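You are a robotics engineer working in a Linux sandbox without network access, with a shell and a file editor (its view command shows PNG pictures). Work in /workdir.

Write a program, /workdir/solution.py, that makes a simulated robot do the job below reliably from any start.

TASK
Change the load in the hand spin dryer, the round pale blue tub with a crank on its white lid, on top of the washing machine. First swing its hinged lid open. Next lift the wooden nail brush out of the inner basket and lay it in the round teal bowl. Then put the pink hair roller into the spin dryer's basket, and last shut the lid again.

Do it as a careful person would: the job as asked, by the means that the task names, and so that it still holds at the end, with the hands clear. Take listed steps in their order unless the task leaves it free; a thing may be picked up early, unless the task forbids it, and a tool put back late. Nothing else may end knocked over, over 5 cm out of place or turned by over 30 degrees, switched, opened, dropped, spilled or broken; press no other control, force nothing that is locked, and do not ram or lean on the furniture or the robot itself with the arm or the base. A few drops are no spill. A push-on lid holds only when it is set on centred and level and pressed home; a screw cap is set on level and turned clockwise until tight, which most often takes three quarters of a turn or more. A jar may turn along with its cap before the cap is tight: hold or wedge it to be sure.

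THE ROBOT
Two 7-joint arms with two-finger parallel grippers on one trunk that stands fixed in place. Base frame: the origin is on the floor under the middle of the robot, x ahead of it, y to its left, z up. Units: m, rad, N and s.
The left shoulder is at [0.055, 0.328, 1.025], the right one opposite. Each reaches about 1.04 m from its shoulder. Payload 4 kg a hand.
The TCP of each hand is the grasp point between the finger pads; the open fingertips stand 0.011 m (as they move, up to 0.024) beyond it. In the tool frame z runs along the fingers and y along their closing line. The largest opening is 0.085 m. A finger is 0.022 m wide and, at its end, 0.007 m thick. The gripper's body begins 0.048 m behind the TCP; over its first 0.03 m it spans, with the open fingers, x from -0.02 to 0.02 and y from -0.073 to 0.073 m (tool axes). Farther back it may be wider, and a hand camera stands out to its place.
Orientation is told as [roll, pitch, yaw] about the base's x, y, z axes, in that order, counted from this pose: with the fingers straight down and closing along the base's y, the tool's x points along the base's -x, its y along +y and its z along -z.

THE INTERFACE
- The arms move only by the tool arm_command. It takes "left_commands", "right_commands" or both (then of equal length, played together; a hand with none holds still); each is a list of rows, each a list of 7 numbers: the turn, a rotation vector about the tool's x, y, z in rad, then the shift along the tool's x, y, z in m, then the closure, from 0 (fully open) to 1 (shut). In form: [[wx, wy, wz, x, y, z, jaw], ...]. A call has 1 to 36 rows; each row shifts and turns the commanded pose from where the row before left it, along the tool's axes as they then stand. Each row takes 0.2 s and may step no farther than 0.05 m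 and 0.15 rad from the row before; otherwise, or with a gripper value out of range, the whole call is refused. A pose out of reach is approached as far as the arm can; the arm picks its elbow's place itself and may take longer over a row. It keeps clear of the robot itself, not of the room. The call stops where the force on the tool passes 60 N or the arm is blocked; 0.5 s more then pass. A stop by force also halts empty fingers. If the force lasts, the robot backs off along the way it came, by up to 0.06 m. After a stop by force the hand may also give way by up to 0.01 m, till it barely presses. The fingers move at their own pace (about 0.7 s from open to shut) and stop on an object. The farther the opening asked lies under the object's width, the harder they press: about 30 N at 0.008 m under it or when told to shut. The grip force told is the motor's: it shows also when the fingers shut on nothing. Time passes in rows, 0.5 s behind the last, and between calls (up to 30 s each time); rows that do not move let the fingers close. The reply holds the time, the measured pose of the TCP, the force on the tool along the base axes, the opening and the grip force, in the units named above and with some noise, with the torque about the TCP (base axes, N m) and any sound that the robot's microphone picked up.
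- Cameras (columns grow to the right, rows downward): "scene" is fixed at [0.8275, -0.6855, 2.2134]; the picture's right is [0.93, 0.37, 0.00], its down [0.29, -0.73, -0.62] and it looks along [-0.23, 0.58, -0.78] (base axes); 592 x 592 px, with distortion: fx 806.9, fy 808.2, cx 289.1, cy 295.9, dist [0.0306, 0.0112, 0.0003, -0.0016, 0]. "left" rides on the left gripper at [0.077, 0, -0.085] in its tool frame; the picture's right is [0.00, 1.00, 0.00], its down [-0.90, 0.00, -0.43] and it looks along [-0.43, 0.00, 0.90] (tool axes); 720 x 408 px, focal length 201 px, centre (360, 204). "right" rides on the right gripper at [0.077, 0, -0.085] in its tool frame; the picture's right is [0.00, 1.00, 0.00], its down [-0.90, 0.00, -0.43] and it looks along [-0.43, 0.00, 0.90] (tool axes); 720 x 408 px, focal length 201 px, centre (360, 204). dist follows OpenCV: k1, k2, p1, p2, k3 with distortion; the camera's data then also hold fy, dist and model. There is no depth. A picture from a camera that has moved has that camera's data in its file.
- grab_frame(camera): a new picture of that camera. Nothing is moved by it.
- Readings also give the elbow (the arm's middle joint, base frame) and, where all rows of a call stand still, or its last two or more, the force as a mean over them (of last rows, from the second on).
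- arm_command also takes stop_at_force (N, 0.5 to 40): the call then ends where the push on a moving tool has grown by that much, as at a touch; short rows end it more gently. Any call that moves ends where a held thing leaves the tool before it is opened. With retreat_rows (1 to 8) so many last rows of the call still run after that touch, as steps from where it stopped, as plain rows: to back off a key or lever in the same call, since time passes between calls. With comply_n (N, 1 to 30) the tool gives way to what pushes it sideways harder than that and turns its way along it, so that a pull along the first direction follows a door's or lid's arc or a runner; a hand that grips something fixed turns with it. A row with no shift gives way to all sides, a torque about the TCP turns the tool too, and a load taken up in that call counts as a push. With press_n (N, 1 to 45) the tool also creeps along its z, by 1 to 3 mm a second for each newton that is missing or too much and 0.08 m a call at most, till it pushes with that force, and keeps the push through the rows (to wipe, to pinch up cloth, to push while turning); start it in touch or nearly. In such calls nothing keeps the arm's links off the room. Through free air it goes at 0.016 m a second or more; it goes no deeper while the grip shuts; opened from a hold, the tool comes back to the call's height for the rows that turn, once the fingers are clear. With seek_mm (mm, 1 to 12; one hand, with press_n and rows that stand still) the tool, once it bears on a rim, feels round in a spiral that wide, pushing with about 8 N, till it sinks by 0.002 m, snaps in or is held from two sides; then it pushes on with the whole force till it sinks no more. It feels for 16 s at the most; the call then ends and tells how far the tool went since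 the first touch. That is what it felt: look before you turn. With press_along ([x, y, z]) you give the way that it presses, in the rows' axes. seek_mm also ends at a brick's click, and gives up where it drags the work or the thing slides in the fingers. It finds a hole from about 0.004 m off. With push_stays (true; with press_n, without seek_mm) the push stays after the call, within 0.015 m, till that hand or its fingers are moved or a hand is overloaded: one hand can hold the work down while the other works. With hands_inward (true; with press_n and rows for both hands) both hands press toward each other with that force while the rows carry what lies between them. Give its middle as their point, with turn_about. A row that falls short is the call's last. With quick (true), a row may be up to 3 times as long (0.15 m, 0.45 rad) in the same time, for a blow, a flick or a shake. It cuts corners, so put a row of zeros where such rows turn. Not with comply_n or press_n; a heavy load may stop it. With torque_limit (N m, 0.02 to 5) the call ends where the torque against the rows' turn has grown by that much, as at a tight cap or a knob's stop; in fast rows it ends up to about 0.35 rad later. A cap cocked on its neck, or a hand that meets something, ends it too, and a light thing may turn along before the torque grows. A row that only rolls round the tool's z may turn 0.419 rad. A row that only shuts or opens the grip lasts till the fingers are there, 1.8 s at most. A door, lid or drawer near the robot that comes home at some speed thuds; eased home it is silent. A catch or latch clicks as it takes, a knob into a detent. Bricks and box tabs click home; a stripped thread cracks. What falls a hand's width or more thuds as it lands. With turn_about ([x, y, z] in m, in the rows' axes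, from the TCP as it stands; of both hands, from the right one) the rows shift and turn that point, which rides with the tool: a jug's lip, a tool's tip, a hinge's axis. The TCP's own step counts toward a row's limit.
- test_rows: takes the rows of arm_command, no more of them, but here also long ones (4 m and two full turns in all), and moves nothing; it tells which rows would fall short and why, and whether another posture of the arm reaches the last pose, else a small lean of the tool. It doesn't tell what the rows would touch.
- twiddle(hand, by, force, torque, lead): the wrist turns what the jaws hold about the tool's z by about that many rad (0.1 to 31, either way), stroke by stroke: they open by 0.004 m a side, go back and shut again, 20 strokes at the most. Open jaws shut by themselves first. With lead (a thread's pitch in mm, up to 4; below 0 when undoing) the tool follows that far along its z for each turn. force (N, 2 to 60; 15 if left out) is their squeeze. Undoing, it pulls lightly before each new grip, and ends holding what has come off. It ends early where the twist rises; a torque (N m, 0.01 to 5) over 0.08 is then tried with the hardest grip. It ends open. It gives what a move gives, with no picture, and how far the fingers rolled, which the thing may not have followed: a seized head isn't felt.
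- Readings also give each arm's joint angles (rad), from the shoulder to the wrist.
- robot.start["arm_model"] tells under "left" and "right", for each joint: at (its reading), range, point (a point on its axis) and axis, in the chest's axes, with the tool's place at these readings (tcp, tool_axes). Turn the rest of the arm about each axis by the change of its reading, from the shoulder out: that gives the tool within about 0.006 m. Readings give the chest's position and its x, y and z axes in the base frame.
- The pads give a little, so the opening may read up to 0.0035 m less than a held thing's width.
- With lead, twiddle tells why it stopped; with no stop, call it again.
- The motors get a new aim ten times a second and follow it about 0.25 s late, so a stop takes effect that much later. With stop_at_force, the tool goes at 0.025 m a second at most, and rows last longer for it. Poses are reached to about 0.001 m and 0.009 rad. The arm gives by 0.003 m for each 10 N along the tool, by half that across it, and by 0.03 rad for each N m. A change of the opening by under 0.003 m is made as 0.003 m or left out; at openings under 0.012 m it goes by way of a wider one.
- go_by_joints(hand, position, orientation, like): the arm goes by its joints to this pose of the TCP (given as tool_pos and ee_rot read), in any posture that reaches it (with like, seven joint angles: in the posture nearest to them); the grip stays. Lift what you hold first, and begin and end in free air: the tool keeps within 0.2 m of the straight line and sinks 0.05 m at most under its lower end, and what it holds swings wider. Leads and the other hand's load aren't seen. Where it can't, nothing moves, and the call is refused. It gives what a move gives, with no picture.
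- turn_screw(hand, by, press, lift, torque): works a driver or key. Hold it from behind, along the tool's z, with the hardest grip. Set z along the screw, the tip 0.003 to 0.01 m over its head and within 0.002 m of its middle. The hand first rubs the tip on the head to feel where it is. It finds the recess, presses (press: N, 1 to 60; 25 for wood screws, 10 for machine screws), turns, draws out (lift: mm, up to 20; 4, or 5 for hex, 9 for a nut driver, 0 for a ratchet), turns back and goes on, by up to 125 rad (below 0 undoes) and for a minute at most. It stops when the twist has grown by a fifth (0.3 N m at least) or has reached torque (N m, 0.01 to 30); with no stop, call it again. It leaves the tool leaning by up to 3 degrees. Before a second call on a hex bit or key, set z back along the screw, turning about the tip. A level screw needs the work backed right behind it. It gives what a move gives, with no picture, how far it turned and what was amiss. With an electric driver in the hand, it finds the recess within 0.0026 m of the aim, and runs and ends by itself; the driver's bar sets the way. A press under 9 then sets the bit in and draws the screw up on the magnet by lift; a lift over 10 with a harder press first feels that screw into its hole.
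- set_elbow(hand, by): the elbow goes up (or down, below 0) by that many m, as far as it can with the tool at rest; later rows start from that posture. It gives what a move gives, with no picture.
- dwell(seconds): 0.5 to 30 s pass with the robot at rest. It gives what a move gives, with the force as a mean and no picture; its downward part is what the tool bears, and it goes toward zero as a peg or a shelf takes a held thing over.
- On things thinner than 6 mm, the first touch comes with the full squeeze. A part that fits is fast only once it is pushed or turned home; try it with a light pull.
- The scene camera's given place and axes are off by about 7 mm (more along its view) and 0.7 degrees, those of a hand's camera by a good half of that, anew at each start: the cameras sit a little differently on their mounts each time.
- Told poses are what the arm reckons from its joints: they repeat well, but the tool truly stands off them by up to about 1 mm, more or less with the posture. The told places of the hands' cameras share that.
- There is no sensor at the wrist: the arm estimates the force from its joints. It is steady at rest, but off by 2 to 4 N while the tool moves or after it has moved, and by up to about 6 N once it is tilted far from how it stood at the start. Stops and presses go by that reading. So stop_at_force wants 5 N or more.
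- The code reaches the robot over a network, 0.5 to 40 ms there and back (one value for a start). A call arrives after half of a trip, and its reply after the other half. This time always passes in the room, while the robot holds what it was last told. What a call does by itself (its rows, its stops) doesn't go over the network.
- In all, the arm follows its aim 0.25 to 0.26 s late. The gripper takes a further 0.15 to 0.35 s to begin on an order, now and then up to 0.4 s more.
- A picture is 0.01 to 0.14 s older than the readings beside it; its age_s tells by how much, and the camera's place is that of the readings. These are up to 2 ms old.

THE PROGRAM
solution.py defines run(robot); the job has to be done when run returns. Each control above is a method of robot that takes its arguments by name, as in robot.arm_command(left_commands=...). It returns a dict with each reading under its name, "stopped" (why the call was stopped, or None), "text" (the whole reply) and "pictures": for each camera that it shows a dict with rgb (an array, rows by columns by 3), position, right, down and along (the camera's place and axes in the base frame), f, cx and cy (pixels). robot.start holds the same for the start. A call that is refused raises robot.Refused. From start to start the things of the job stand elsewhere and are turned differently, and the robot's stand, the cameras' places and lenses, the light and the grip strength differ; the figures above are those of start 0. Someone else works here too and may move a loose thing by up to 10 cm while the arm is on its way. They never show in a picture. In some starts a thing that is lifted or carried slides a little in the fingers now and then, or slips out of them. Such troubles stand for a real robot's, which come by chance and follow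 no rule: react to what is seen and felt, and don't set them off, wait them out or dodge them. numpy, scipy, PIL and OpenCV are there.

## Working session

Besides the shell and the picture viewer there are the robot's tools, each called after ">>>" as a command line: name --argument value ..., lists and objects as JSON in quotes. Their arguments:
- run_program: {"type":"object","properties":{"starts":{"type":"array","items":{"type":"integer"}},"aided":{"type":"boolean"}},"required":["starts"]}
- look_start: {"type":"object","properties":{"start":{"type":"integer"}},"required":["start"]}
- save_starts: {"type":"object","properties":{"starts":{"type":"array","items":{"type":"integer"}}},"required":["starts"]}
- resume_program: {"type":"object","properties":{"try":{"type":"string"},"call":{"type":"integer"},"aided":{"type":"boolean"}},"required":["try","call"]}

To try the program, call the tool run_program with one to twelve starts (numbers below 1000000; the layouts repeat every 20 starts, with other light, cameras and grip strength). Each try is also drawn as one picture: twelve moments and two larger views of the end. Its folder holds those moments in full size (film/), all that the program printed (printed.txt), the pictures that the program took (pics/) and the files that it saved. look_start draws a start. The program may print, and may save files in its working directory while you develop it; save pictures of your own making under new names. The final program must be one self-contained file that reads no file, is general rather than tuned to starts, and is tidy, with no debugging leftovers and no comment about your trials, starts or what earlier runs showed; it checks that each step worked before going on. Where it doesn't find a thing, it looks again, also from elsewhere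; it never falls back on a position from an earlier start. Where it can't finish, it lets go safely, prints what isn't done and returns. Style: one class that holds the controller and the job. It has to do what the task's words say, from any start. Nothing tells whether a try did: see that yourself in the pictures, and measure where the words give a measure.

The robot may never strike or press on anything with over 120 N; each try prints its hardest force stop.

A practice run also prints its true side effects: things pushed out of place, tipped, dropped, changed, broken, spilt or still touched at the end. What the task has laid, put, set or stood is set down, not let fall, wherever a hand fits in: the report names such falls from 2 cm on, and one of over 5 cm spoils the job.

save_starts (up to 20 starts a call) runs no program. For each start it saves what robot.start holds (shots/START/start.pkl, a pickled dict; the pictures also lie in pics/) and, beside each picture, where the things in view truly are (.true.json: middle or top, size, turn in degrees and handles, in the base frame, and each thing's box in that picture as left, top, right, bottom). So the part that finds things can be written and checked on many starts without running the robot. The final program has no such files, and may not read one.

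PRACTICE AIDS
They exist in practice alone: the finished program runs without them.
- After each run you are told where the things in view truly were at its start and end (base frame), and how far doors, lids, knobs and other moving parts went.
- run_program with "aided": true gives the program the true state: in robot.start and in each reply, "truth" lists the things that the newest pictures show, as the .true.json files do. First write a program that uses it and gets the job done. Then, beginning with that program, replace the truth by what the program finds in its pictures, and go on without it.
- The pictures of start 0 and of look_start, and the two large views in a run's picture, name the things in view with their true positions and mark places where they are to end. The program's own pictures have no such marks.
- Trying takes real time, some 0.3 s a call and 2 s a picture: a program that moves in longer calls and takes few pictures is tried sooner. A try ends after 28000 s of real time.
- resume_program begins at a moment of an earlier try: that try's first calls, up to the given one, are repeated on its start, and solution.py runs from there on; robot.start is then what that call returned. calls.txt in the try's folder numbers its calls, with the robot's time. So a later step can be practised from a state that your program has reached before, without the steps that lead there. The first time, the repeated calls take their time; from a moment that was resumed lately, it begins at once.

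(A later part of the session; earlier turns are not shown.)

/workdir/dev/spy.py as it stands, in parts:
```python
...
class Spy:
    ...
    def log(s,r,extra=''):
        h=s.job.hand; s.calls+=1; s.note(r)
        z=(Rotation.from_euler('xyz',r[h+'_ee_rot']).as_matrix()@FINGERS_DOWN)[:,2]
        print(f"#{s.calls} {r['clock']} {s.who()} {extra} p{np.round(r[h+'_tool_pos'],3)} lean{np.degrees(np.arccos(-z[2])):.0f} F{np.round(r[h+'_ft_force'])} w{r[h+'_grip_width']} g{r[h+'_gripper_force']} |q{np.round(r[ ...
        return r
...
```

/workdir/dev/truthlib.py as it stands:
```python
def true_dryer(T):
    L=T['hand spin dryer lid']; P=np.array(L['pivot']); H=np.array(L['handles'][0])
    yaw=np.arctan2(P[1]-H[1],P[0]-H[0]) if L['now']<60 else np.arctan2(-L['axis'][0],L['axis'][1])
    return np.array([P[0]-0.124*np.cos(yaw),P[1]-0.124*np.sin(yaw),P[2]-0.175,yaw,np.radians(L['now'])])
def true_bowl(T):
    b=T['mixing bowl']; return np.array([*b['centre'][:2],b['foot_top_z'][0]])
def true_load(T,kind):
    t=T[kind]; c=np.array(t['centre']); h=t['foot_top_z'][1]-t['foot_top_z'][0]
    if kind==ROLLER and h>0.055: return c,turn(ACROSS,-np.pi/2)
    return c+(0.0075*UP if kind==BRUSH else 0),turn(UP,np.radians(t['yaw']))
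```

```bash
cd /workdir; grep -v 'look_at\|= find' runs/007_start0/log.txt | sed 's/|q.*| / /; s/ B\[[^]]*\]//; s/  */ /g' | sed -E '/_lid/s/ [NR]\[[^]]*\]//g; /pick_up|set_down/s/ D\[[^]]*\] [0-9.]*//' | cut -c1-230
```

```text
#1 8.6 choose_hand/take_posture p[0.455 0.248 1.235] lean45 F[-0. 1. 1.] w0.0853 g0.1 D[0.744 0.341 0.851] -0.0 R[0.563 0.305 0.883] 
#6 16.6 open_lid/set_jaws n1 p[0.546 0.376 1.058] lean76 F[ 1. -3. 3.] w0.0 g24.3 D[0.744 0.341 0.851] -0.0 
#7 22.1 open_lid/travel n22 p[0.559 0.301 1.009] lean75 F[1. 0. 2.] w0.0 g24.1 D[0.744 0.341 0.851] -0.0 
#9 24.8 open_lid n11 p[0.594 0.321 1.01 ] lean75 F[-1. 2. 2.] w0.0 g24.6 D[0.744 0.341 0.851] -0.0 
#10 32.7 open_lid n33 p[0.786 0.343 1.256] lean104 F[-0. -0. 3.] w0.0 g20.3 D[0.744 0.341 0.851] 76.8 
#11 36.8 open_lid n7 p[0.853 0.346 1.26 ] lean105 F[ 1. -0. 2.] w0.0 g24.0 D[0.744 0.341 0.851] 93.7 
#12 38.7 open_lid n6 p[0.718 0.34 1.224] lean105 F[1. 0. 1.] w0.0 g24.6 D[0.744 0.341 0.851] 93.7 
Done: open the lid.
 = plan_grasp (array([-0.0027, -0.0001, 0.0127]), array([ 0.21, 0.01, -0.98]), np.float64(0.064), 'gap', array([0.0128]))
#24 54.4 pick_up/set_jaws n1 p[0.727 0.341 1.028] lean17 F[1. 2. 2.] w0.0645 g0.0 N[0.745 0.341 0.908] R[0.563 0.305 0.883] 
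#25 55.5 pick_up/travel n2 p[0.742 0.34 0.989] lean12 F[ 2. -0. 1.] w0.0645 g0.1 N[0.745 0.341 0.908] R[0.563 0.305 0.883] 
#27 58.7 pick_up n13 p[0.742 0.342 0.928] lean12 F[1. 2. 2.] w0.0645 g0.0 N[0.745 0.341 0.908] R[0.563 0.305 0.883] 
#28 60.0 pick_up/set_jaws n1 p[0.742 0.342 0.929] lean12 F[ 1. -1. 1.] w0.038 g29.9 N[0.745 0.342 0.908] R[0.563 0.305 0.883] 
#29 63.3 pick_up/rise/shift n14 p[0.743 0.341 1.085] lean12 F[1. 1. 0.] w0.038 g29.7 N[0.746 0.341 1.065] R[0.563 0.305 0.883] 
#30 69.1 set_down/travel n26 p[0.562 0.052 0.983] lean6 F[1. 1. 1.] w0.038 g29.9 N[0.563 0.051 0.962]t6 R[0.563 0.305 0.883] 
#32 72.4 set_down n14 p[0.563 0.051 0.918] lean6 F[2. 0. 2.] w0.038 g30.1 N[0.563 0.051 0.897]t6 R[0.563 0.305 0.883] 
#33 76.8 set_down n22 p[0.563 0.052 0.896] lean6 F[2. 2. 2.] w0.038 g29.7 N[0.563 0.052 0.875]t6 R[0.563 0.305 0.883] STOP stopped in row 19 (left hand): the force on the tool changed by as much as was asked; the commanded pose no
#34 77.9 set_down/let_go/set_jaws n1 p[0.563 0.052 0.896] lean6 F[1. 1. 2.] w0.0521 g0.0 N[0.564 0.052 0.871] R[0.563 0.305 0.883] 
#35 79.8 set_down/let_go/rise/shift n7 p[0.562 0.052 0.976] lean6 F[0. 1. 2.] w0.0521 g0.1 N[0.564 0.052 0.871] R[0.563 0.305 0.883] 
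Done: lay the nail brush in the bowl.
 = plan_grasp (array([-0.0026, 0.0008, 0.0235]), array([ 0.33, -0.1 , -0.94]), np.float64(0.055999999999999994), 'gap', array([0.0128]))
#50 95.3 pick_up/set_jaws n1 p[0.53 0.306 0.993] lean25 F[-0. 0. 2.] w0.0561 g0.0 N[0.564 0.052 0.871] R[0.563 0.305 0.883] 
#51 96.4 pick_up/travel n3 p[0.56 0.305 0.965] lean20 F[0. 0. 2.] w0.0561 g0.0 N[0.564 0.052 0.871] R[0.563 0.305 0.883] 
#53 99.4 pick_up n12 p[0.561 0.307 0.908] lean20 F[ 1. -0. 0.] w0.0561 g0.1 N[0.564 0.052 0.871] R[0.563 0.305 0.883] 
#54 100.7 pick_up/set_jaws n1 p[0.561 0.307 0.908] lean20 F[ 1. -0. 0.] w0.0275 g26.4 N[0.564 0.052 0.871] R[0.563 0.306 0.883] 
#55 102.5 pick_up/rise/shift n6 p[0.561 0.307 0.976] lean20 F[1. 0. 2.] w0.0275 g26.2 N[0.564 0.052 0.871] R[0.563 0.306 0.952] 
#56 106.9 set_down/travel n15 p[0.757 0.341 1.106] lean20 F[ 2. -0. 2.] w0.0275 g26.8 N[0.564 0.052 0.871] R[0.76 0.341 1.082] 
#58 113.8 set_down n28 p[0.757 0.341 0.97 ] lean20 F[ 1. -0. 1.] w0.0275 g26.6 N[0.564 0.052 0.871] R[0.76 0.341 0.946] 
#59 117.9 set_down n22 p[0.757 0.341 0.95 ] lean20 F[1. 1. 2.] w0.0275 g26.3 N[0.564 0.052 0.871] R[0.76 0.341 0.925] STOP stopped in row 18 (left hand): the force on the tool changed by as much as was asked; the commanded pose no
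#60 119.0 set_down/let_go/set_jaws n1 p[0.757 0.341 0.949] lean20 F[1. 1. 2.] w0.042 g0.1 N[0.564 0.052 0.871] R[0.76 0.341 0.925] 
#61 122.7 set_down/let_go/rise/shift n12 p[0.756 0.341 1.085] lean20 F[0. 1. 0.] w0.042 g0.1 N[0.564 0.052 0.871] R[0.76 0.341 0.925] 
Done: put the hair roller into the basket.
#73 140.5 shut_lid/pull_lid_forward/set_jaws n1 p[0.638 0.337 1.117] lean61 F[0. 0. 1.] w0.0725 g0.1 D[0.744 0.341 0.851] 93.7 
#74 142.7 shut_lid/pull_lid_forward/travel n8 p[0.743 0.341 1.242] lean105 F[1. 0. 3.] w0.0725 g0.0 D[0.744 0.341 0.851] 93.7 
#75 144.0 shut_lid/pull_lid_forward n4 p[0.831 0.345 1.266] lean105 F[ 1. -0. 3.] w0.0725 g0.2 D[0.744 0.341 0.851] 93.7 
#77 147.3 shut_lid/pull_lid_forward n10 p[0.878 0.348 1.278] lean105 F[ 2. -0. 2.] w0.0725 g0.0 D[0.744 0.341 0.851] 93.7 
#78 149.4 shut_lid/pull_lid_forward/set_jaws n1 p[0.878 0.348 1.279] lean105 F[1. 0. 2.] w0.05 g17.7 D[0.745 0.341 0.851] 93.7 
#79 151.7 shut_lid/pull_lid_forward n9 p[0.782 0.343 1.27 ] lean106 F[-0. 1. 7.] w0.05 g17.9 D[0.745 0.341 0.851] 72.4 
#80 152.8 shut_lid/pull_lid_forward/set_jaws n1 p[0.783 0.342 1.268] lean105 F[ 0. -0. 3.] w0.0615 g0.0 D[0.745 0.341 0.851] 72.4 
#81 153.9 shut_lid/pull_lid_forward/set_jaws n1 p[0.783 0.342 1.268] lean105 F[0. 0. 4.] w0.05 g18.1 D[0.745 0.341 0.851] 72.4 
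#82 156.2 shut_lid/pull_lid_forward n9 p[0.696 0.338 1.223] lean105 F[-2. -2. 5.] w0.05 g17.7 D[0.745 0.341 0.851] 49.3 
#83 157.3 shut_lid/pull_lid_forward/set_jaws n1 p[0.697 0.339 1.222] lean105 F[-1. -0. 3.] w0.0615 g0.1 D[0.745 0.341 0.851] 49.3 
#84 158.5 shut_lid/pull_lid_forward/set_jaws n1 p[0.697 0.339 1.222] lean105 F[-1. -0. 3.] w0.0729 g0.3 D[0.745 0.341 0.851] 49.3 
#85 159.9 shut_lid/pull_lid_forward n4 p[0.62 0.335 1.202] lean105 F[0. 0. 3.] w0.0729 g0.1 D[0.745 0.341 0.851] 49.3 
#90 166.3 shut_lid/set_jaws n1 p[0.638 0.336 1.116] lean61 F[ 1. -1. 2.] w0.0 g21.7 D[0.745 0.341 0.851] 49.3 
#91 174.3 shut_lid/travel n22 p[0.703 0.339 1.29 ] lean55 F[1. 0. 2.] w0.0 g21.8 D[0.745 0.341 0.851] 49.3 
#92 180.0 shut_lid n24 p[0.62 0.334 1.07 ] lean55 F[-0. 0. 2.] w0.0 g22.4 D[0.749 0.341 0.851] -0.0 heard=thud
#93 183.1 shut_lid n17 p[0.62 0.334 1.059] lean55 F[-0. 0. 2.] w0.0 g20.5 D[0.749 0.341 0.851] -0.0 STOP stopped in row 13 (left hand): the force on the tool changed by as much as was asked; the commanded pose now lies on the row'
#94 185.3 shut_lid/shift n3 p[0.6 0.334 1.11 ] lean55 F[ 1. -0. 2.] w0.0 g22.3 D[0.749 0.341 0.851] -0.0 
Done: shut the lid.
#99 193.4 withdraw/travel n10 p[0.454 0.249 1.235] lean45 F[2. 1. 2.] w0.0853 g0.2 D[0.749 0.341 0.851] -0.0 N[0.564 0.052 0.871] R[0.765 0.341 0.925] 
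cpu 5.420833131
```

>>> run_program --starts '[1,2,3,4,5,6,7,8,9]' --aided true

```text
start 1: the program ran to its end; ended at 182 s after 99 calls; force stops 0; side effects: none; picture: runs/008_start1/film.png
truly, at the start (base frame, m): hand spin dryer lid middle [0.761, 0.207, 1.028], turned to -0.0 degrees (shut 0.0, open 100.0); mixing bowl middle [0.556, -0.064, 0.88], turned -3.0 degrees; hair roller middle [0.53, 0.286, 0.882], turned 63.0 degrees; spin dryer crank middle [0.726, 0.209, 1.053], turned to 0.0 degrees (shut 0.0, open 360.0); face cloth middle [0.634, -0.418, 0.856], its own corners [[0.574, -0.526, 0.853], [0.578, -0.526, 0.86], [0.59, -0.306, 0.859], [0.586, -0.307, 0.853]], 53% lying open; tumble dryer water tank middle [0.536, -0.365, 0.769], slid to 0.0 (shut 0.0, open 0.2); tumble dryer program dial middle [0.445, -0.544, 0.777], turned to -0.0 degrees (shut 0.0, open 315.0); washing machine soap drawer middle [0.593, 0.26, 0.77], slid to 0.0 (shut 0.0, open 0.2); washing machine program dial middle [0.493, 0.084, 0.777], turned to -0.0 degrees (shut 0.0, open 315.0)
truly, at the end (base frame, m): hand spin dryer lid middle [0.766, 0.208, 1.028], turned to -0.0 degrees (shut 0.0, open 100.0); nail brush middle [0.557, -0.064, 0.87], turned -38.0 degrees; mixing bowl middle [0.556, -0.064, 0.88], turned -3.0 degrees; spin dryer crank middle [0.731, 0.21, 1.053], turned to -0.0 degrees (shut 0.0, open 360.0); face cloth middle [0.634, -0.418, 0.856], its own corners [[0.574, -0.526, 0.853], [0.578, -0.526, 0.86], [0.59, -0.306, 0.859], [0.586, -0.307, 0.853]], 53% lying open; tumble dryer water tank middle [0.536, -0.365, 0.769], slid to 0.0 (shut 0.0, open 0.2); tumble dryer program dial middle [0.445, -0.544, 0.777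], turned to -0.0 degrees (shut 0.0, open 315.0)
truly, parts that move: hand spin dryer lid turns from 0 (shut) to 100 (open) degrees: -0 at the start, -0 to 93.7 on the way, -0 at the end; spin dryer crank turns from 0 (shut) to 360 (open) degrees: 0 at the start, 0 to 0 on the way, -0 at the end; tumble dryer water tank slides from 0 (shut) to 200 (open) mm: 0 at the start, 0 to 0 on the way, 0 at the end; tumble dryer program dial turns from 0 (shut) to 315 (open) degrees: -0 at the start, -0 to -0 on the way, -0 at the end; washing machine soap drawer slides from 0 (shut) to 200 (open) mm: 0 at the start, 0 to 0 on the way, 0 at the end; washing machine program dial turns from 0 (shut) to 315 (open) degrees: -0 at the start, -0 to -0 on the way, -0 at the end; spin dryer basket turns from 0 (shut) to 360 (open) degrees: -0 at the start, -0 to -0 on the way, -0 at the end; spin dryer basket turns from 0 (shut) to 360 (open) degrees: -0 at the start, -1 to -0 on the way, -1 at the end

start 2: the program ran to its end; ended at 200 s after 111 calls; force stops 0; side effects: none; picture: runs/008_start2/film.png
truly, at the start (base frame, m): hand spin dryer lid middle [0.787, -0.006, 1.024], turned to -0.0 degrees (shut 0.0, open 100.0); mixing bowl middle [0.564, -0.262, 0.876], turned -7.0 degrees; hair roller middle [0.557, 0.012, 0.878], turned -3.0 degrees; washing machine start button middle [0.502, -0.267, 0.756], slid to -0.0 (shut 0.0, open 0.002); laundry capsule middle [0.673, -0.295, 0.86], turned -97.0 degrees; tumble dryer water tank middle [0.535, -0.459, 0.764], slid to 0.0 (shut 0.0, open 0.2); face cloth middle [0.629, -0.518, 0.851], its own corners [[0.561, -0.623, 0.849], [0.566, -0.623, 0.855], [0.593, -0.404, 0.854], [0.589, -0.404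, 0.849]], 53% lying open; laundry capsule middle [0.68, -0.235, 0.86], turned -97.0 degrees; laundry capsule tub middle [0.699, -0.268, 0.871], turned -97.0 degrees; washing machine power button middle [0.514, -0.163, 0.756], slid to -0.0 (shut 0.0, open 0.002); laundry capsule middle [0.719, -0.3, 0.86], turned -97.0 degrees
truly, at the end (base frame, m): hand spin dryer lid middle [0.791, -0.007, 1.024], turned to -0.0 degrees (shut 0.0, open 100.0); nail brush middle [0.565, -0.262, 0.865], turned 8.0 degrees; mixing bowl middle [0.564, -0.262, 0.876], turned -7.0 degrees; hair roller middle [0.819, 0.004, 0.92], turned -18.0 degrees; spin dryer crank middle [0.757, -0.003, 1.048], turned to 0.0 degrees (shut 0.0, open 360.0); laundry capsule middle [0.673, -0.295, 0.86], turned -97.0 degrees; laundry capsule middle [0.68, -0.235, 0.86], turned -97.0 degrees; laundry capsule tub middle [0.699, -0.268, 0.871], turned -97.0 degrees
truly, parts that move: hand spin dryer lid turns from 0 (shut) to 100 (open) degrees: -0 at the start, -0 to 93.7 on the way, -0 at the end; washing machine start button slides from 0 (shut) to 2 (open) mm: -0 at the start, -0 to -0 on the way, -0 at the end; tumble dryer water tank slides from 0 (shut) to 200 (open) mm: 0 at the start, 0 to 0 on the way, 0 at the end; washing machine power button slides from 0 (shut) to 2 (open) mm: -0 at the start, -0 to -0 on the way, -0 at the end; spin dryer crank turns from 0 (shut) to 360 (open) degrees: 0 at the start, 0 to 0 on the way, 0 at the end; washing machine soap drawer slides from 0 (shut) to 200 (open) mm: 0 at the start, 0 to 0 on the way, 0 at the end; washing machine program dial turns from 0 (shut) to 315 (open) degrees: -0 at the start, -0 to -0 on the way, -0 at the end; spin dryer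 basket turns from 0 (shut) to 360 (open) degrees: 0 at the start, 0 to 0 on the way, 0 at the end
Trying again: the nail brush has moved.

start 3: the program ran to its end; ended at 181 s after 99 calls; force stops 0; side effects: none; picture: runs/008_start3/film.png
truly, at the start (base frame, m): hand spin dryer lid middle [0.778, 0.192, 1.025], turned to -0.0 degrees (shut 0.0, open 100.0); mixing bowl middle [0.587, -0.088, 0.877], turned 0.0 degrees; hair roller middle [0.627, 0.178, 0.879], turned 20.0 degrees; spin dryer crank middle [0.744, 0.192, 1.049], turned to 0.0 degrees (shut 0.0, open 360.0); tumble dryer water tank middle [0.581, -0.392, 0.765], slid to 0.0 (shut 0.0, open 0.2); face cloth middle [0.682, -0.44, 0.853], its own corners [[0.627, -0.551, 0.85], [0.631, -0.551, 0.857], [0.632, -0.331, 0.856], [0.628, -0.331, 0.85]], 53% lying open; washing machine soap drawer middle [0.608, 0.235, 0.767], slid to 0.0 (shut 0.0, open 0.2); tumble dryer program dial middle [0.499, -0.576, 0.774], turned to -0.0 degrees (shut 0.0, open 315.0)
truly, at the end (base frame, m): hand spin dryer lid middle [0.783, 0.193, 1.025], turned to -0.0 degrees (shut 0.0, open 100.0); nail brush middle [0.587, -0.088, 0.866], turned -39.0 degrees; mixing bowl middle [0.587, -0.089, 0.877], turned 0.0 degrees; spin dryer crank middle [0.748, 0.192, 1.049], turned to -0.0 degrees (shut 0.0, open 360.0); tumble dryer water tank middle [0.581, -0.392, 0.765], slid to 0.0 (shut 0.0, open 0.2); face cloth middle [0.682, -0.44, 0.853], its own corners [[0.627, -0.551, 0.85], [0.631, -0.551, 0.857], [0.632, -0.331, 0.856], [0.628, -0.331, 0.85]], 53% lying open; tumble dryer program dial middle [0.499, -0.576, 0.774], turned to -0.0 degrees (shut 0.0, open 315.0)
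truly, parts that move: hand spin dryer lid turns from 0 (shut) to 100 (open) degrees: -0 at the start, -0 to 93.8 on the way, -0 at the end; spin dryer crank turns from 0 (shut) to 360 (open) degrees: 0 at the start, 0 to 0 on the way, -0 at the end; tumble dryer water tank slides from 0 (shut) to 200 (open) mm: 0 at the start, 0 to 0 on the way, 0 at the end; washing machine soap drawer slides from 0 (shut) to 200 (open) mm: 0 at the start, 0 to 0 on the way, 0 at the end; tumble dryer program dial turns from 0 (shut) to 315 (open) degrees: -0 at the start, -0 to -0 on the way, -0 at the end; washing machine program dial turns from 0 (shut) to 315 (open) degrees: -0 at the start, -0 to -0 on the way, -0 at the end; spin dryer basket turns from 0 (shut) to 360 (open) degrees: -0 at the start, -0 to 1.1 on the way, 0.8 at the end; spin dryer basket turns from 0 (shut) to 360 (open) degrees: -0 at the start, -0 to 1.2 on the way, 0.9 at the end

start 4: the program ran to its end; ended at 182 s after 99 calls; force stops 0; side effects: none; picture: runs/008_start4/film.png
truly, at the start (base frame, m): hand spin dryer lid middle [0.8, 0.247, 1.033], turned to -0.0 degrees (shut 0.0, open 100.0); mixing bowl middle [0.588, -0.047, 0.885], turned 75.0 degrees; hair roller middle [0.634, 0.168, 0.887], turned -83.0 degrees; tumble dryer program dial middle [0.519, -0.487, 0.781], turned to -0.0 degrees (shut 0.0, open 315.0); spin dryer crank middle [0.766, 0.245, 1.057], turned to 0.0 degrees (shut 0.0, open 360.0); washing machine soap drawer middle [0.579, 0.329, 0.774], slid to 0.0 (shut 0.0, open 0.2); washing machine program dial middle [0.499, 0.143, 0.781], turned to -0.0 degrees (shut 0.0, open 315.0); tumble dryer water tank middle [0.59, -0.299, 0.773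], slid to 0.0 (shut 0.0, open 0.2); face cloth middle [0.694, -0.341, 0.86], its own corners [[0.645, -0.455, 0.858], [0.649, -0.454, 0.864], [0.638, -0.235, 0.863], [0.633, -0.236, 0.858]], 53% lying open
truly, at the end (base frame, m): hand spin dryer lid middle [0.8, 0.247, 1.033], turned to -0.0 degrees (shut 0.0, open 100.0); nail brush middle [0.588, -0.048, 0.874], turned -36.0 degrees; mixing bowl middle [0.588, -0.047, 0.885], turned 75.0 degrees; spin dryer crank middle [0.766, 0.245, 1.057], turned to -0.0 degrees (shut 0.0, open 360.0); tumble dryer program dial middle [0.519, -0.487, 0.781], turned to -0.0 degrees (shut 0.0, open 315.0); tumble dryer water tank middle [0.59, -0.299, 0.773], slid to 0.0 (shut 0.0, open 0.2); face cloth middle [0.694, -0.341, 0.86], its own corners [[0.645, -0.455, 0.858], [0.649, -0.454, 0.864], [0.638, -0.235, 0.863], [0.633, -0.236, 0.858]], 53% lying open
truly, parts that move: hand spin dryer lid turns from 0 (shut) to 100 (open) degrees: -0 at the start, -0 to 93.5 on the way, -0 at the end; tumble dryer program dial turns from 0 (shut) to 315 (open) degrees: -0 at the start, -0 to -0 on the way, -0 at the end; spin dryer crank turns from 0 (shut) to 360 (open) degrees: 0 at the start, 0 to 0 on the way, -0 at the end; washing machine soap drawer slides from 0 (shut) to 200 (open) mm: 0 at the start, 0 to 0 on the way, 0 at the end; washing machine program dial turns from 0 (shut) to 315 (open) degrees: -0 at the start, -0 to -0 on the way, -0 at the end; tumble dryer water tank slides from 0 (shut) to 200 (open) mm: 0 at the start, 0 to 0 on the way, 0 at the end; spin dryer basket turns from 0 (shut) to 360 (open) degrees: -0 at the start, -0 to 0.8 on the way, 0.2 at the end; spin dryer basket turns from 0 (shut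) to 360 (open) degrees: -0 at the start, -0 to 0.3 on the way, 0.3 at the end

start 5: the program ran to its end; ended at 179 s after 99 calls; force stops 0; side effects: none; picture: runs/008_start5/film.png
truly, at the start (base frame, m): hand spin dryer lid middle [0.772, 0.244, 1.029], turned to -0.0 degrees (shut 0.0, open 100.0); mixing bowl middle [0.574, -0.033, 0.881], turned -1.0 degrees; hair roller middle [0.645, 0.08, 0.883], turned -62.0 degrees; spin dryer crank middle [0.737, 0.244, 1.053], turned to 0.0 degrees (shut 0.0, open 360.0); face cloth middle [0.662, -0.419, 0.857], its own corners [[0.604, -0.53, 0.854], [0.608, -0.529, 0.861], [0.614, -0.309, 0.86], [0.61, -0.31, 0.854]], 53% lying open; tumble dryer water tank middle [0.561, -0.369, 0.769], slid to 0.0 (shut 0.0, open 0.2); washing machine start button middle [0.51, -0.182, 0.762], slid to -0.0 (shut 0.0, open 0.002); tumble dryer program dial middle [0.476, -0.551, 0.778], turned to -0.0 degrees (shut 0.0, open 315.0); washing machine soap drawer middle [0.601, 0.257, 0.771], slid to 0.0 (shut 0.0, open 0.2)
truly, at the end (base frame, m): hand spin dryer lid middle [0.772, 0.244, 1.029], turned to -0.0 degrees (shut 0.0, open 100.0); nail brush middle [0.574, -0.033, 0.87], turned -35.0 degrees; mixing bowl middle [0.574, -0.033, 0.881], turned -1.0 degrees; spin dryer crank middle [0.738, 0.245, 1.053], turned to -0.0 degrees (shut 0.0, open 360.0); face cloth middle [0.662, -0.419, 0.857], its own corners [[0.604, -0.53, 0.854], [0.608, -0.529, 0.861], [0.614, -0.309, 0.86], [0.61, -0.31, 0.854]], 53% lying open; tumble dryer water tank middle [0.561, -0.369, 0.769], slid to 0.0 (shut 0.0, open 0.2); tumble dryer program dial middle [0.476, -0.551, 0.778], turned to -0.0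 degrees (shut 0.0, open 315.0)
truly, parts that move: hand spin dryer lid turns from 0 (shut) to 100 (open) degrees: -0 at the start, -0 to 93.6 on the way, -0 at the end; spin dryer crank turns from 0 (shut) to 360 (open) degrees: 0 at the start, 0 to 0 on the way, -0 at the end; tumble dryer water tank slides from 0 (shut) to 200 (open) mm: 0 at the start, 0 to 0 on the way, 0 at the end; washing machine start button slides from 0 (shut) to 2 (open) mm: -0 at the start, -0 to -0 on the way, -0 at the end; tumble dryer program dial turns from 0 (shut) to 315 (open) degrees: -0 at the start, -0 to -0 on the way, -0 at the end; washing machine soap drawer slides from 0 (shut) to 200 (open) mm: 0 at the start, 0 to 0 on the way, 0 at the end; washing machine program dial turns from 0 (shut) to 315 (open) degrees: -0 at the start, -0 to -0 on the way, -0 at the end; spin dryer basket turns from 0 (shut) to 360 (open) degrees: -0 at the start, -0 to -0 on the way, -0 at the end

start 6: the program ran to its end; ended at 179 s after 99 calls; force stops 0; side effects: none; picture: runs/008_start6/film.png
truly, at the start (base frame, m): hand spin dryer lid middle [0.791, 0.167, 1.027], turned to -0.0 degrees (shut 0.0, open 100.0); mixing bowl middle [0.619, -0.127, 0.879], turned 4.0 degrees; hair roller middle [0.578, 0.138, 0.881], turned 154.0 degrees; spin dryer crank middle [0.756, 0.164, 1.051], turned to 0.0 degrees (shut 0.0, open 360.0); washing machine soap drawer middle [0.609, 0.31, 0.768], slid to 0.0 (shut 0.0, open 0.2); tumble dryer program dial middle [0.558, -0.506, 0.775], turned to -0.0 degrees (shut 0.0, open 315.0); washing machine program dial middle [0.531, 0.123, 0.775], turned to -0.0 degrees (shut 0.0, open 315.0); tumble dryer water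 tank middle [0.627, -0.317, 0.767], slid to 0.0 (shut 0.0, open 0.2)
truly, at the end (base frame, m): hand spin dryer lid middle [0.793, 0.167, 1.027], turned to -0.0 degrees (shut 0.0, open 100.0); nail brush middle [0.619, -0.128, 0.868], turned -39.0 degrees; mixing bowl middle [0.62, -0.127, 0.879], turned 4.0 degrees; spin dryer crank middle [0.759, 0.164, 1.051], turned to 0.0 degrees (shut 0.0, open 360.0); tumble dryer program dial middle [0.558, -0.506, 0.775], turned to -0.0 degrees (shut 0.0, open 315.0); tumble dryer water tank middle [0.627, -0.317, 0.767], slid to 0.0 (shut 0.0, open 0.2)
truly, parts that move: hand spin dryer lid turns from 0 (shut) to 100 (open) degrees: -0 at the start, -0 to 93.6 on the way, -0 at the end; spin dryer crank turns from 0 (shut) to 360 (open) degrees: 0 at the start, 0 to 0 on the way, 0 at the end; washing machine soap drawer slides from 0 (shut) to 200 (open) mm: 0 at the start, 0 to 0 on the way, 0 at the end; tumble dryer program dial turns from 0 (shut) to 315 (open) degrees: -0 at the start, -0 to -0 on the way, -0 at the end; washing machine program dial turns from 0 (shut) to 315 (open) degrees: -0 at the start, -0 to -0 on the way, -0 at the end; tumble dryer water tank slides from 0 (shut) to 200 (open) mm: 0 at the start, 0 to 0 on the way, 0 at the end; spin dryer basket turns from 0 (shut) to 360 (open) degrees: -0 at the start, -0 to -0 on the way, -0 at the end; spin dryer basket turns from 0 (shut) to 360 (open) degrees: -0 at the start, -0 to 0.4 on the way, 0.3 at the end

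start 7: the program ran to its end; ended at 186 s after 99 calls; force stops 0; side effects: none; picture: runs/008_start7/film.png
truly, at the start (base frame, m): hand spin dryer lid middle [0.737, 0.292, 1.028], turned to -0.0 degrees (shut 0.0, open 100.0); mixing bowl middle [0.56, 0.002, 0.88], turned 3.0 degrees; hair roller middle [0.555, -0.105, 0.882], turned 75.0 degrees; spin dryer crank middle [0.703, 0.29, 1.052], turned to 0.0 degrees (shut 0.0, open 360.0); tumble dryer water tank middle [0.572, -0.354, 0.768], slid to 0.0 (shut 0.0, open 0.2); face cloth middle [0.676, -0.397, 0.855], its own corners [[0.626, -0.511, 0.853], [0.63, -0.51, 0.859], [0.621, -0.29, 0.858], [0.616, -0.291, 0.853]], 53% lying open; washing machine soap drawer middle [0.567, 0.274, 0.769], slid to 0.0 (shut 0.0, open 0.2); tumble dryer program dial middle [0.499, -0.541, 0.776], turned to -0.0 degrees (shut 0.0, open 315.0); hand spin dryer middle [0.738, 0.292, 0.935], turned -87.0 degrees; washing machine program dial middle [0.486, 0.089, 0.776], turned to -0.0 degrees (shut 0.0, open 315.0)
truly, at the end (base frame, m): hand spin dryer lid middle [0.743, 0.292, 1.028], turned to -0.0 degrees (shut 0.0, open 100.0); nail brush middle [0.559, 0.001, 0.869], turned -33.0 degrees; mixing bowl middle [0.56, 0.002, 0.88], turned 3.0 degrees; spin dryer crank middle [0.708, 0.291, 1.052], turned to 0.0 degrees (shut 0.0, open 360.0); tumble dryer water tank middle [0.572, -0.354, 0.768], slid to 0.0 (shut 0.0, open 0.2); face cloth middle [0.676, -0.397, 0.855], its own corners [[0.626, -0.511, 0.853], [0.63, -0.51, 0.859], [0.621, -0.29, 0.858], [0.616, -0.291, 0.853]], 53% lying open; tumble dryer program dial middle [0.499, -0.541, 0.776], turned to -0.0 degrees (shut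 0.0, open 315.0); hand spin dryer middle [0.743, 0.292, 0.935], turned -87.0 degrees
truly, parts that move: hand spin dryer lid turns from 0 (shut) to 100 (open) degrees: -0 at the start, -0 to 93.4 on the way, -0 at the end; spin dryer crank turns from 0 (shut) to 360 (open) degrees: 0 at the start, 0 to 0 on the way, 0 at the end; tumble dryer water tank slides from 0 (shut) to 200 (open) mm: 0 at the start, 0 to 0 on the way, 0 at the end; washing machine soap drawer slides from 0 (shut) to 200 (open) mm: 0 at the start, 0 to 0 on the way, 0 at the end; tumble dryer program dial turns from 0 (shut) to 315 (open) degrees: -0 at the start, -0 to -0 on the way, -0 at the end; washing machine program dial turns from 0 (shut) to 315 (open) degrees: -0 at the start, -0 to -0 on the way, -0 at the end; spin dryer basket turns from 0 (shut) to 360 (open) degrees: -0 at the start, -0 to 0.1 on the way, 0.1 at the end; spin dryer basket turns from 0 (shut) to 360 (open) degrees: -0 at the start, -0 to 0.1 on the way, 0.1 at the end

start 8: the program ran to its end; ended at 187 s after 99 calls; force stops 0; side effects: none; picture: runs/008_start8/film.png
truly, at the start (base frame, m): hand spin dryer lid middle [0.901, 0.216, 1.026], turned to -0.0 degrees (shut 0.0, open 100.0); mixing bowl middle [0.681, -0.088, 0.878], turned -140.0 degrees; hair roller middle [0.671, 0.048, 0.88], turned 153.0 degrees; tumble dryer program dial middle [0.556, -0.519, 0.774], turned to -0.0 degrees (shut 0.0, open 315.0); washing machine soap drawer middle [0.623, 0.296, 0.767], slid to 0.0 (shut 0.0, open 0.2); tumble dryer water tank middle [0.629, -0.332, 0.766], slid to 0.0 (shut 0.0, open 0.2)
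truly, at the end (base frame, m): hand spin dryer lid middle [0.906, 0.217, 1.026], turned to -0.0 degrees (shut 0.0, open 100.0); nail brush middle [0.684, -0.087, 0.867], turned -35.0 degrees; mixing bowl middle [0.681, -0.088, 0.878], turned -140.0 degrees; tumble dryer program dial middle [0.556, -0.519, 0.774], turned to -0.0 degrees (shut 0.0, open 315.0); tumble dryer water tank middle [0.629, -0.332, 0.766], slid to 0.0 (shut 0.0, open 0.2); spin dryer crank middle [0.872, 0.215, 1.05], turned to -0.0 degrees (shut 0.0, open 360.0)
truly, parts that move: hand spin dryer lid turns from 0 (shut) to 100 (open) degrees: -0 at the start, -0 to 93.7 on the way, -0 at the end; tumble dryer program dial turns from 0 (shut) to 315 (open) degrees: -0 at the start, -0 to -0 on the way, -0 at the end; washing machine soap drawer slides from 0 (shut) to 200 (open) mm: 0 at the start, 0 to 0 on the way, 0 at the end; tumble dryer water tank slides from 0 (shut) to 200 (open) mm: 0 at the start, 0 to 0 on the way, 0 at the end; spin dryer crank turns from 0 (shut) to 360 (open) degrees: 0 at the start, 0 to 0 on the way, -0 at the end; washing machine program dial turns from 0 (shut) to 315 (open) degrees: -0 at the start, -0 to -0 on the way, -0 at the end; spin dryer basket turns from 0 (shut) to 360 (open) degrees: 0 at the start, -0.2 to 0.1 on the way, -0.1 at the end; spin dryer basket turns from 0 (shut) to 360 (open) degrees: 0 at the start, -0.1 to 0.1 on the way, 0.1 at the end

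start 9: the program ran to its end; ended at 180 s after 99 calls; force stops 0; side effects: none; picture: runs/008_start9/film.png
truly, at the start (base frame, m): hand spin dryer lid middle [0.805, 0.175, 1.023], turned to -0.0 degrees (shut 0.0, open 100.0); mixing bowl middle [0.596, -0.093, 0.875], turned -3.0 degrees; hair roller middle [0.595, 0.178, 0.877], turned -16.0 degrees; tumble dryer program dial middle [0.483, -0.496, 0.772], turned to -0.0 degrees (shut 0.0, open 315.0); face cloth middle [0.674, -0.372, 0.851], its own corners [[0.612, -0.48, 0.848], [0.616, -0.479, 0.855], [0.631, -0.26, 0.854], [0.627, -0.26, 0.848]], 53% lying open; tumble dryer water tank middle [0.576, -0.318, 0.763], slid to 0.0 (shut 0.0, open 0.2); spin dryer crank middle [0.77, 0.177, 1.047], turned to 0.0 degrees (shut 0.0, open 360.0); washing machine program dial middle [0.54, 0.132, 0.772], turned to -0.0 degrees (shut 0.0, open 315.0)
truly, at the end (base frame, m): hand spin dryer lid middle [0.81, 0.175, 1.023], turned to -0.0 degrees (shut 0.0, open 100.0); nail brush middle [0.595, -0.093, 0.864], turned -38.0 degrees; mixing bowl middle [0.596, -0.093, 0.875], turned -3.0 degrees; spin dryer crank middle [0.775, 0.177, 1.047], turned to -0.0 degrees (shut 0.0, open 360.0); tumble dryer program dial middle [0.483, -0.496, 0.772], turned to -0.0 degrees (shut 0.0, open 315.0); face cloth middle [0.674, -0.372, 0.851], its own corners [[0.612, -0.48, 0.848], [0.616, -0.479, 0.855], [0.631, -0.26, 0.854], [0.627, -0.26, 0.848]], 53% lying open; tumble dryer water tank middle [0.576, -0.318, 0.763], slid to 0.0 (shut 0.0, open 0.2)
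truly, parts that move: hand spin dryer lid turns from 0 (shut) to 100 (open) degrees: -0 at the start, -0 to 93.6 on the way, -0 at the end; tumble dryer program dial turns from 0 (shut) to 315 (open) degrees: -0 at the start, -0 to -0 on the way, -0 at the end; tumble dryer water tank slides from 0 (shut) to 200 (open) mm: 0 at the start, 0 to 0 on the way, 0 at the end; spin dryer crank turns from 0 (shut) to 360 (open) degrees: 0 at the start, 0 to 0 on the way, -0 at the end; washing machine program dial turns from 0 (shut) to 315 (open) degrees: -0 at the start, -0 to -0 on the way, -0 at the end; washing machine soap drawer slides from 0 (shut) to 200 (open) mm: 0 at the start, 0 to 0 on the way, 0 at the end; spin dryer basket turns from 0 (shut) to 360 (open) degrees: -0 at the start, -0.6 to -0 on the way, -0.6 at the end; spin dryer basket turns from 0 (shut) to 360 (open) degrees: -0 at the start, -0.5 to -0 on the way, -0.5 at the end
```

```bash
cd /workdir; cp -r runs/007_start0 runs/008_start0
for s in 1 2 3 4 5 6 7 8 9; do echo == $s $(grep -o 'heard=.*' runs/008_start$s/log.txt | paste -sd' '); grep plan_grasp runs/008_start$s/log.txt | sed 's/array//g; s/np.float64//'; done; grep -h 'find_load\|pick_up' runs/008_start2/log.txt | head -12 | sed 's/F\[.*| / /' | cut -c1-170
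python3 dev/mont.py dev/m.png 4 0.66 $(ls runs/008_start8/s0*.pkl | grep -v scene)
```

```text
== 1 heard=thud
  = plan_grasp (([-0.0018,  0.0001,  0.0129]), ([ 0.14, -0.01, -0.99]), (0.064), 'gap', ([0.0155]))
  = plan_grasp (([-0.0027,  0.0002,  0.0235]), ([ 0.34, -0.03, -0.94]), (0.055999999999999994), 'gap', ([0.0331]))
== 2 heard=thud
  = plan_grasp (([ 0.0279, -0.0034,  0.0115]), ([ 0.47, -0.06, -0.88]), (0.064), 'gap', ([0.0118]))
  = plan_grasp (([0.0104, 0.0007, 0.0109]), ([ 0.51, -0.21, -0.84]), (0.064), 'gap', ([0.0057]))
  = plan_grasp (([-0.0028, -0.0019,  0.0233]), ([ 0.35,  0.24, -0.91]), (0.055999999999999994), 'gap', ([0.0327]))
== 3 heard=thud
  = plan_grasp (([-0.0018,  0.    ,  0.0129]), ([ 0.14,  0.  , -0.99]), (0.064), 'gap', ([0.0145]))
  = plan_grasp (([-0.0046, -0.    ,  0.0226]), ([ 0.57,  0.  , -0.82]), (0.055999999999999994), 'gap', ([0.0126]))
== 4 heard=thud
  = plan_grasp (([0.0058, 0.0004, 0.0127]), ([ 0.21,  0.01, -0.98]), (0.064), 'gap', ([0.014]))
  = plan_grasp (([-0.0026,  0.0007,  0.0235]), ([ 0.33, -0.09, -0.94]), (0.055999999999999994), 'gap', ([0.0195]))
== 5 heard=thud
  = plan_grasp (([-0.0018,  0.    ,  0.0129]), ([ 0.14, -0.  , -0.99]), (0.064), 'gap', ([0.0145]))
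  = plan_grasp (([-0.0025,  0.0011,  0.0235]), ([ 0.32, -0.13, -0.94]), (0.055999999999999994), 'gap', ([0.0142]))
== 6 heard=thud
  = plan_grasp (([0.0058, 0.0004, 0.0127]), ([ 0.21,  0.01, -0.98]), (0.064), 'gap', ([0.014]))
  = plan_grasp (([-0.0026,  0.001 ,  0.0235]), ([ 0.32, -0.12, -0.94]), (0.055999999999999994), 'gap', ([0.0331]))
== 7 heard=thud
  = plan_grasp (([-0.0027, -0.0001,  0.0127]), ([ 0.21,  0.01, -0.98]), (0.064), 'gap', ([0.0127]))
  = plan_grasp (([-0.0002,  0.0027,  0.0235]), ([ 0.02, -0.34, -0.94]), (0.055999999999999994), 'gap', ([0.0139]))
== 8 heard=thud
  = plan_grasp (([0.0272, 0.0033, 0.0109]), ([ 0.54, -0.12, -0.84]), (0.064), 'gap', ([0.0015]))
  = plan_grasp (([-0.0036,  0.0017,  0.0229]), ([ 0.45, -0.21, -0.87]), (0.055999999999999994), 'gap', ([0.0294]))
== 9 heard=thud
  = plan_grasp (([ 0.005 , -0.0003,  0.0125]), ([ 0.28, -0.01, -0.96]), (0.064), 'gap', ([0.0127]))
  = plan_grasp (([-0.0026,  0.0007,  0.0235]), ([ 0.33, -0.09, -0.94]), (0.055999999999999994), 'gap', ([0.0331]))
#20 41.4 find_load/look_at/travel n11 p[ 0.726 -0.095  1.068] lean50  D[ 0.79  -0.007  0.846] 93.7 N[0.79 -0.006 0.902] R[0.557 0.012 0.878] B[0.564 -0.262 0.876] 
#22 43.5 find_load/look_at/travel n7 p[ 0.759 -0.019  1.059] lean25  D[ 0.79  -0.007  0.846] 93.7 N[0.79 -0.006 0.902] R[0.557 0.012 0.878] B[0.564 -0.262 0.876] 
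  = find_load ('nail brush', 'err', array([0., 0., 0.]), array([ 0.99, -0.12,  0.  ]), array([ 0.99, -0.12,  0.  ]))
#24 45.3 pick_up/set_jaws n1 p[ 0.759 -0.019  1.059] lean26  D[ 0.79  -0.007  0.846] 93.7 N[0.79 -0.006 0.902] R[0.557 0.012 0.878] B[0.564 -0.262 0.876] 
#25 47.0 pick_up/travel n6 p[ 0.818 -0.009  0.982] lean29  D[ 0.79  -0.007  0.846] 93.7 N[0.794 -0.011 0.902] R[0.557 0.012 0.878] B[0.564 -0.262 0.876] 
#32 58.7 find_load/look_at/travel n11 p[ 0.744 -0.113  1.068] lean50  D[ 0.79  -0.007  0.846] 93.7 N[0.812 -0.027 0.902] R[0.557 0.012 0.878] B[0.564 -0.262 0.876] 
#34 60.8 find_load/look_at/travel n7 p[ 0.783 -0.04   1.061] lean26  D[ 0.79  -0.007  0.846] 93.7 N[0.812 -0.027 0.902] R[0.557 0.012 0.878] B[0.564 -0.262 0.876] 
  = find_load ('nail brush', 'err', array([0., 0., 0.]), array([ 0.99, -0.12,  0.  ]), array([ 0.99, -0.12,  0.  ]))
#36 62.8 pick_up/set_jaws n1 p[ 0.782 -0.04   1.06 ] lean26  D[ 0.79  -0.007  0.846] 93.7 N[0.812 -0.027 0.902] R[0.557 0.012 0.878] B[0.564 -0.262 0.876] 
#37 64.6 pick_up/travel n6 p[ 0.822 -0.026  0.981] lean35  D[ 0.79  -0.007  0.846] 93.7 N[0.812 -0.027 0.902] R[0.557 0.012 0.878] B[0.564 -0.262 0.876] 
#39 67.9 pick_up n13 p[ 0.823 -0.026  0.919] lean33  D[ 0.79  -0.007  0.846] 93.7 N[0.812 -0.027 0.902] R[0.557 0.012 0.878] B[0.564 -0.262 0.876] 
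#40 69.8 pick_up/set_jaws n1 p[ 0.823 -0.026  0.92 ] lean33  D[ 0.79  -0.007  0.846] 93.7 N[0.812 -0.027 0.902] R[0.557 0.012 0.878] B[0.564 -0.262 0.876] 
```

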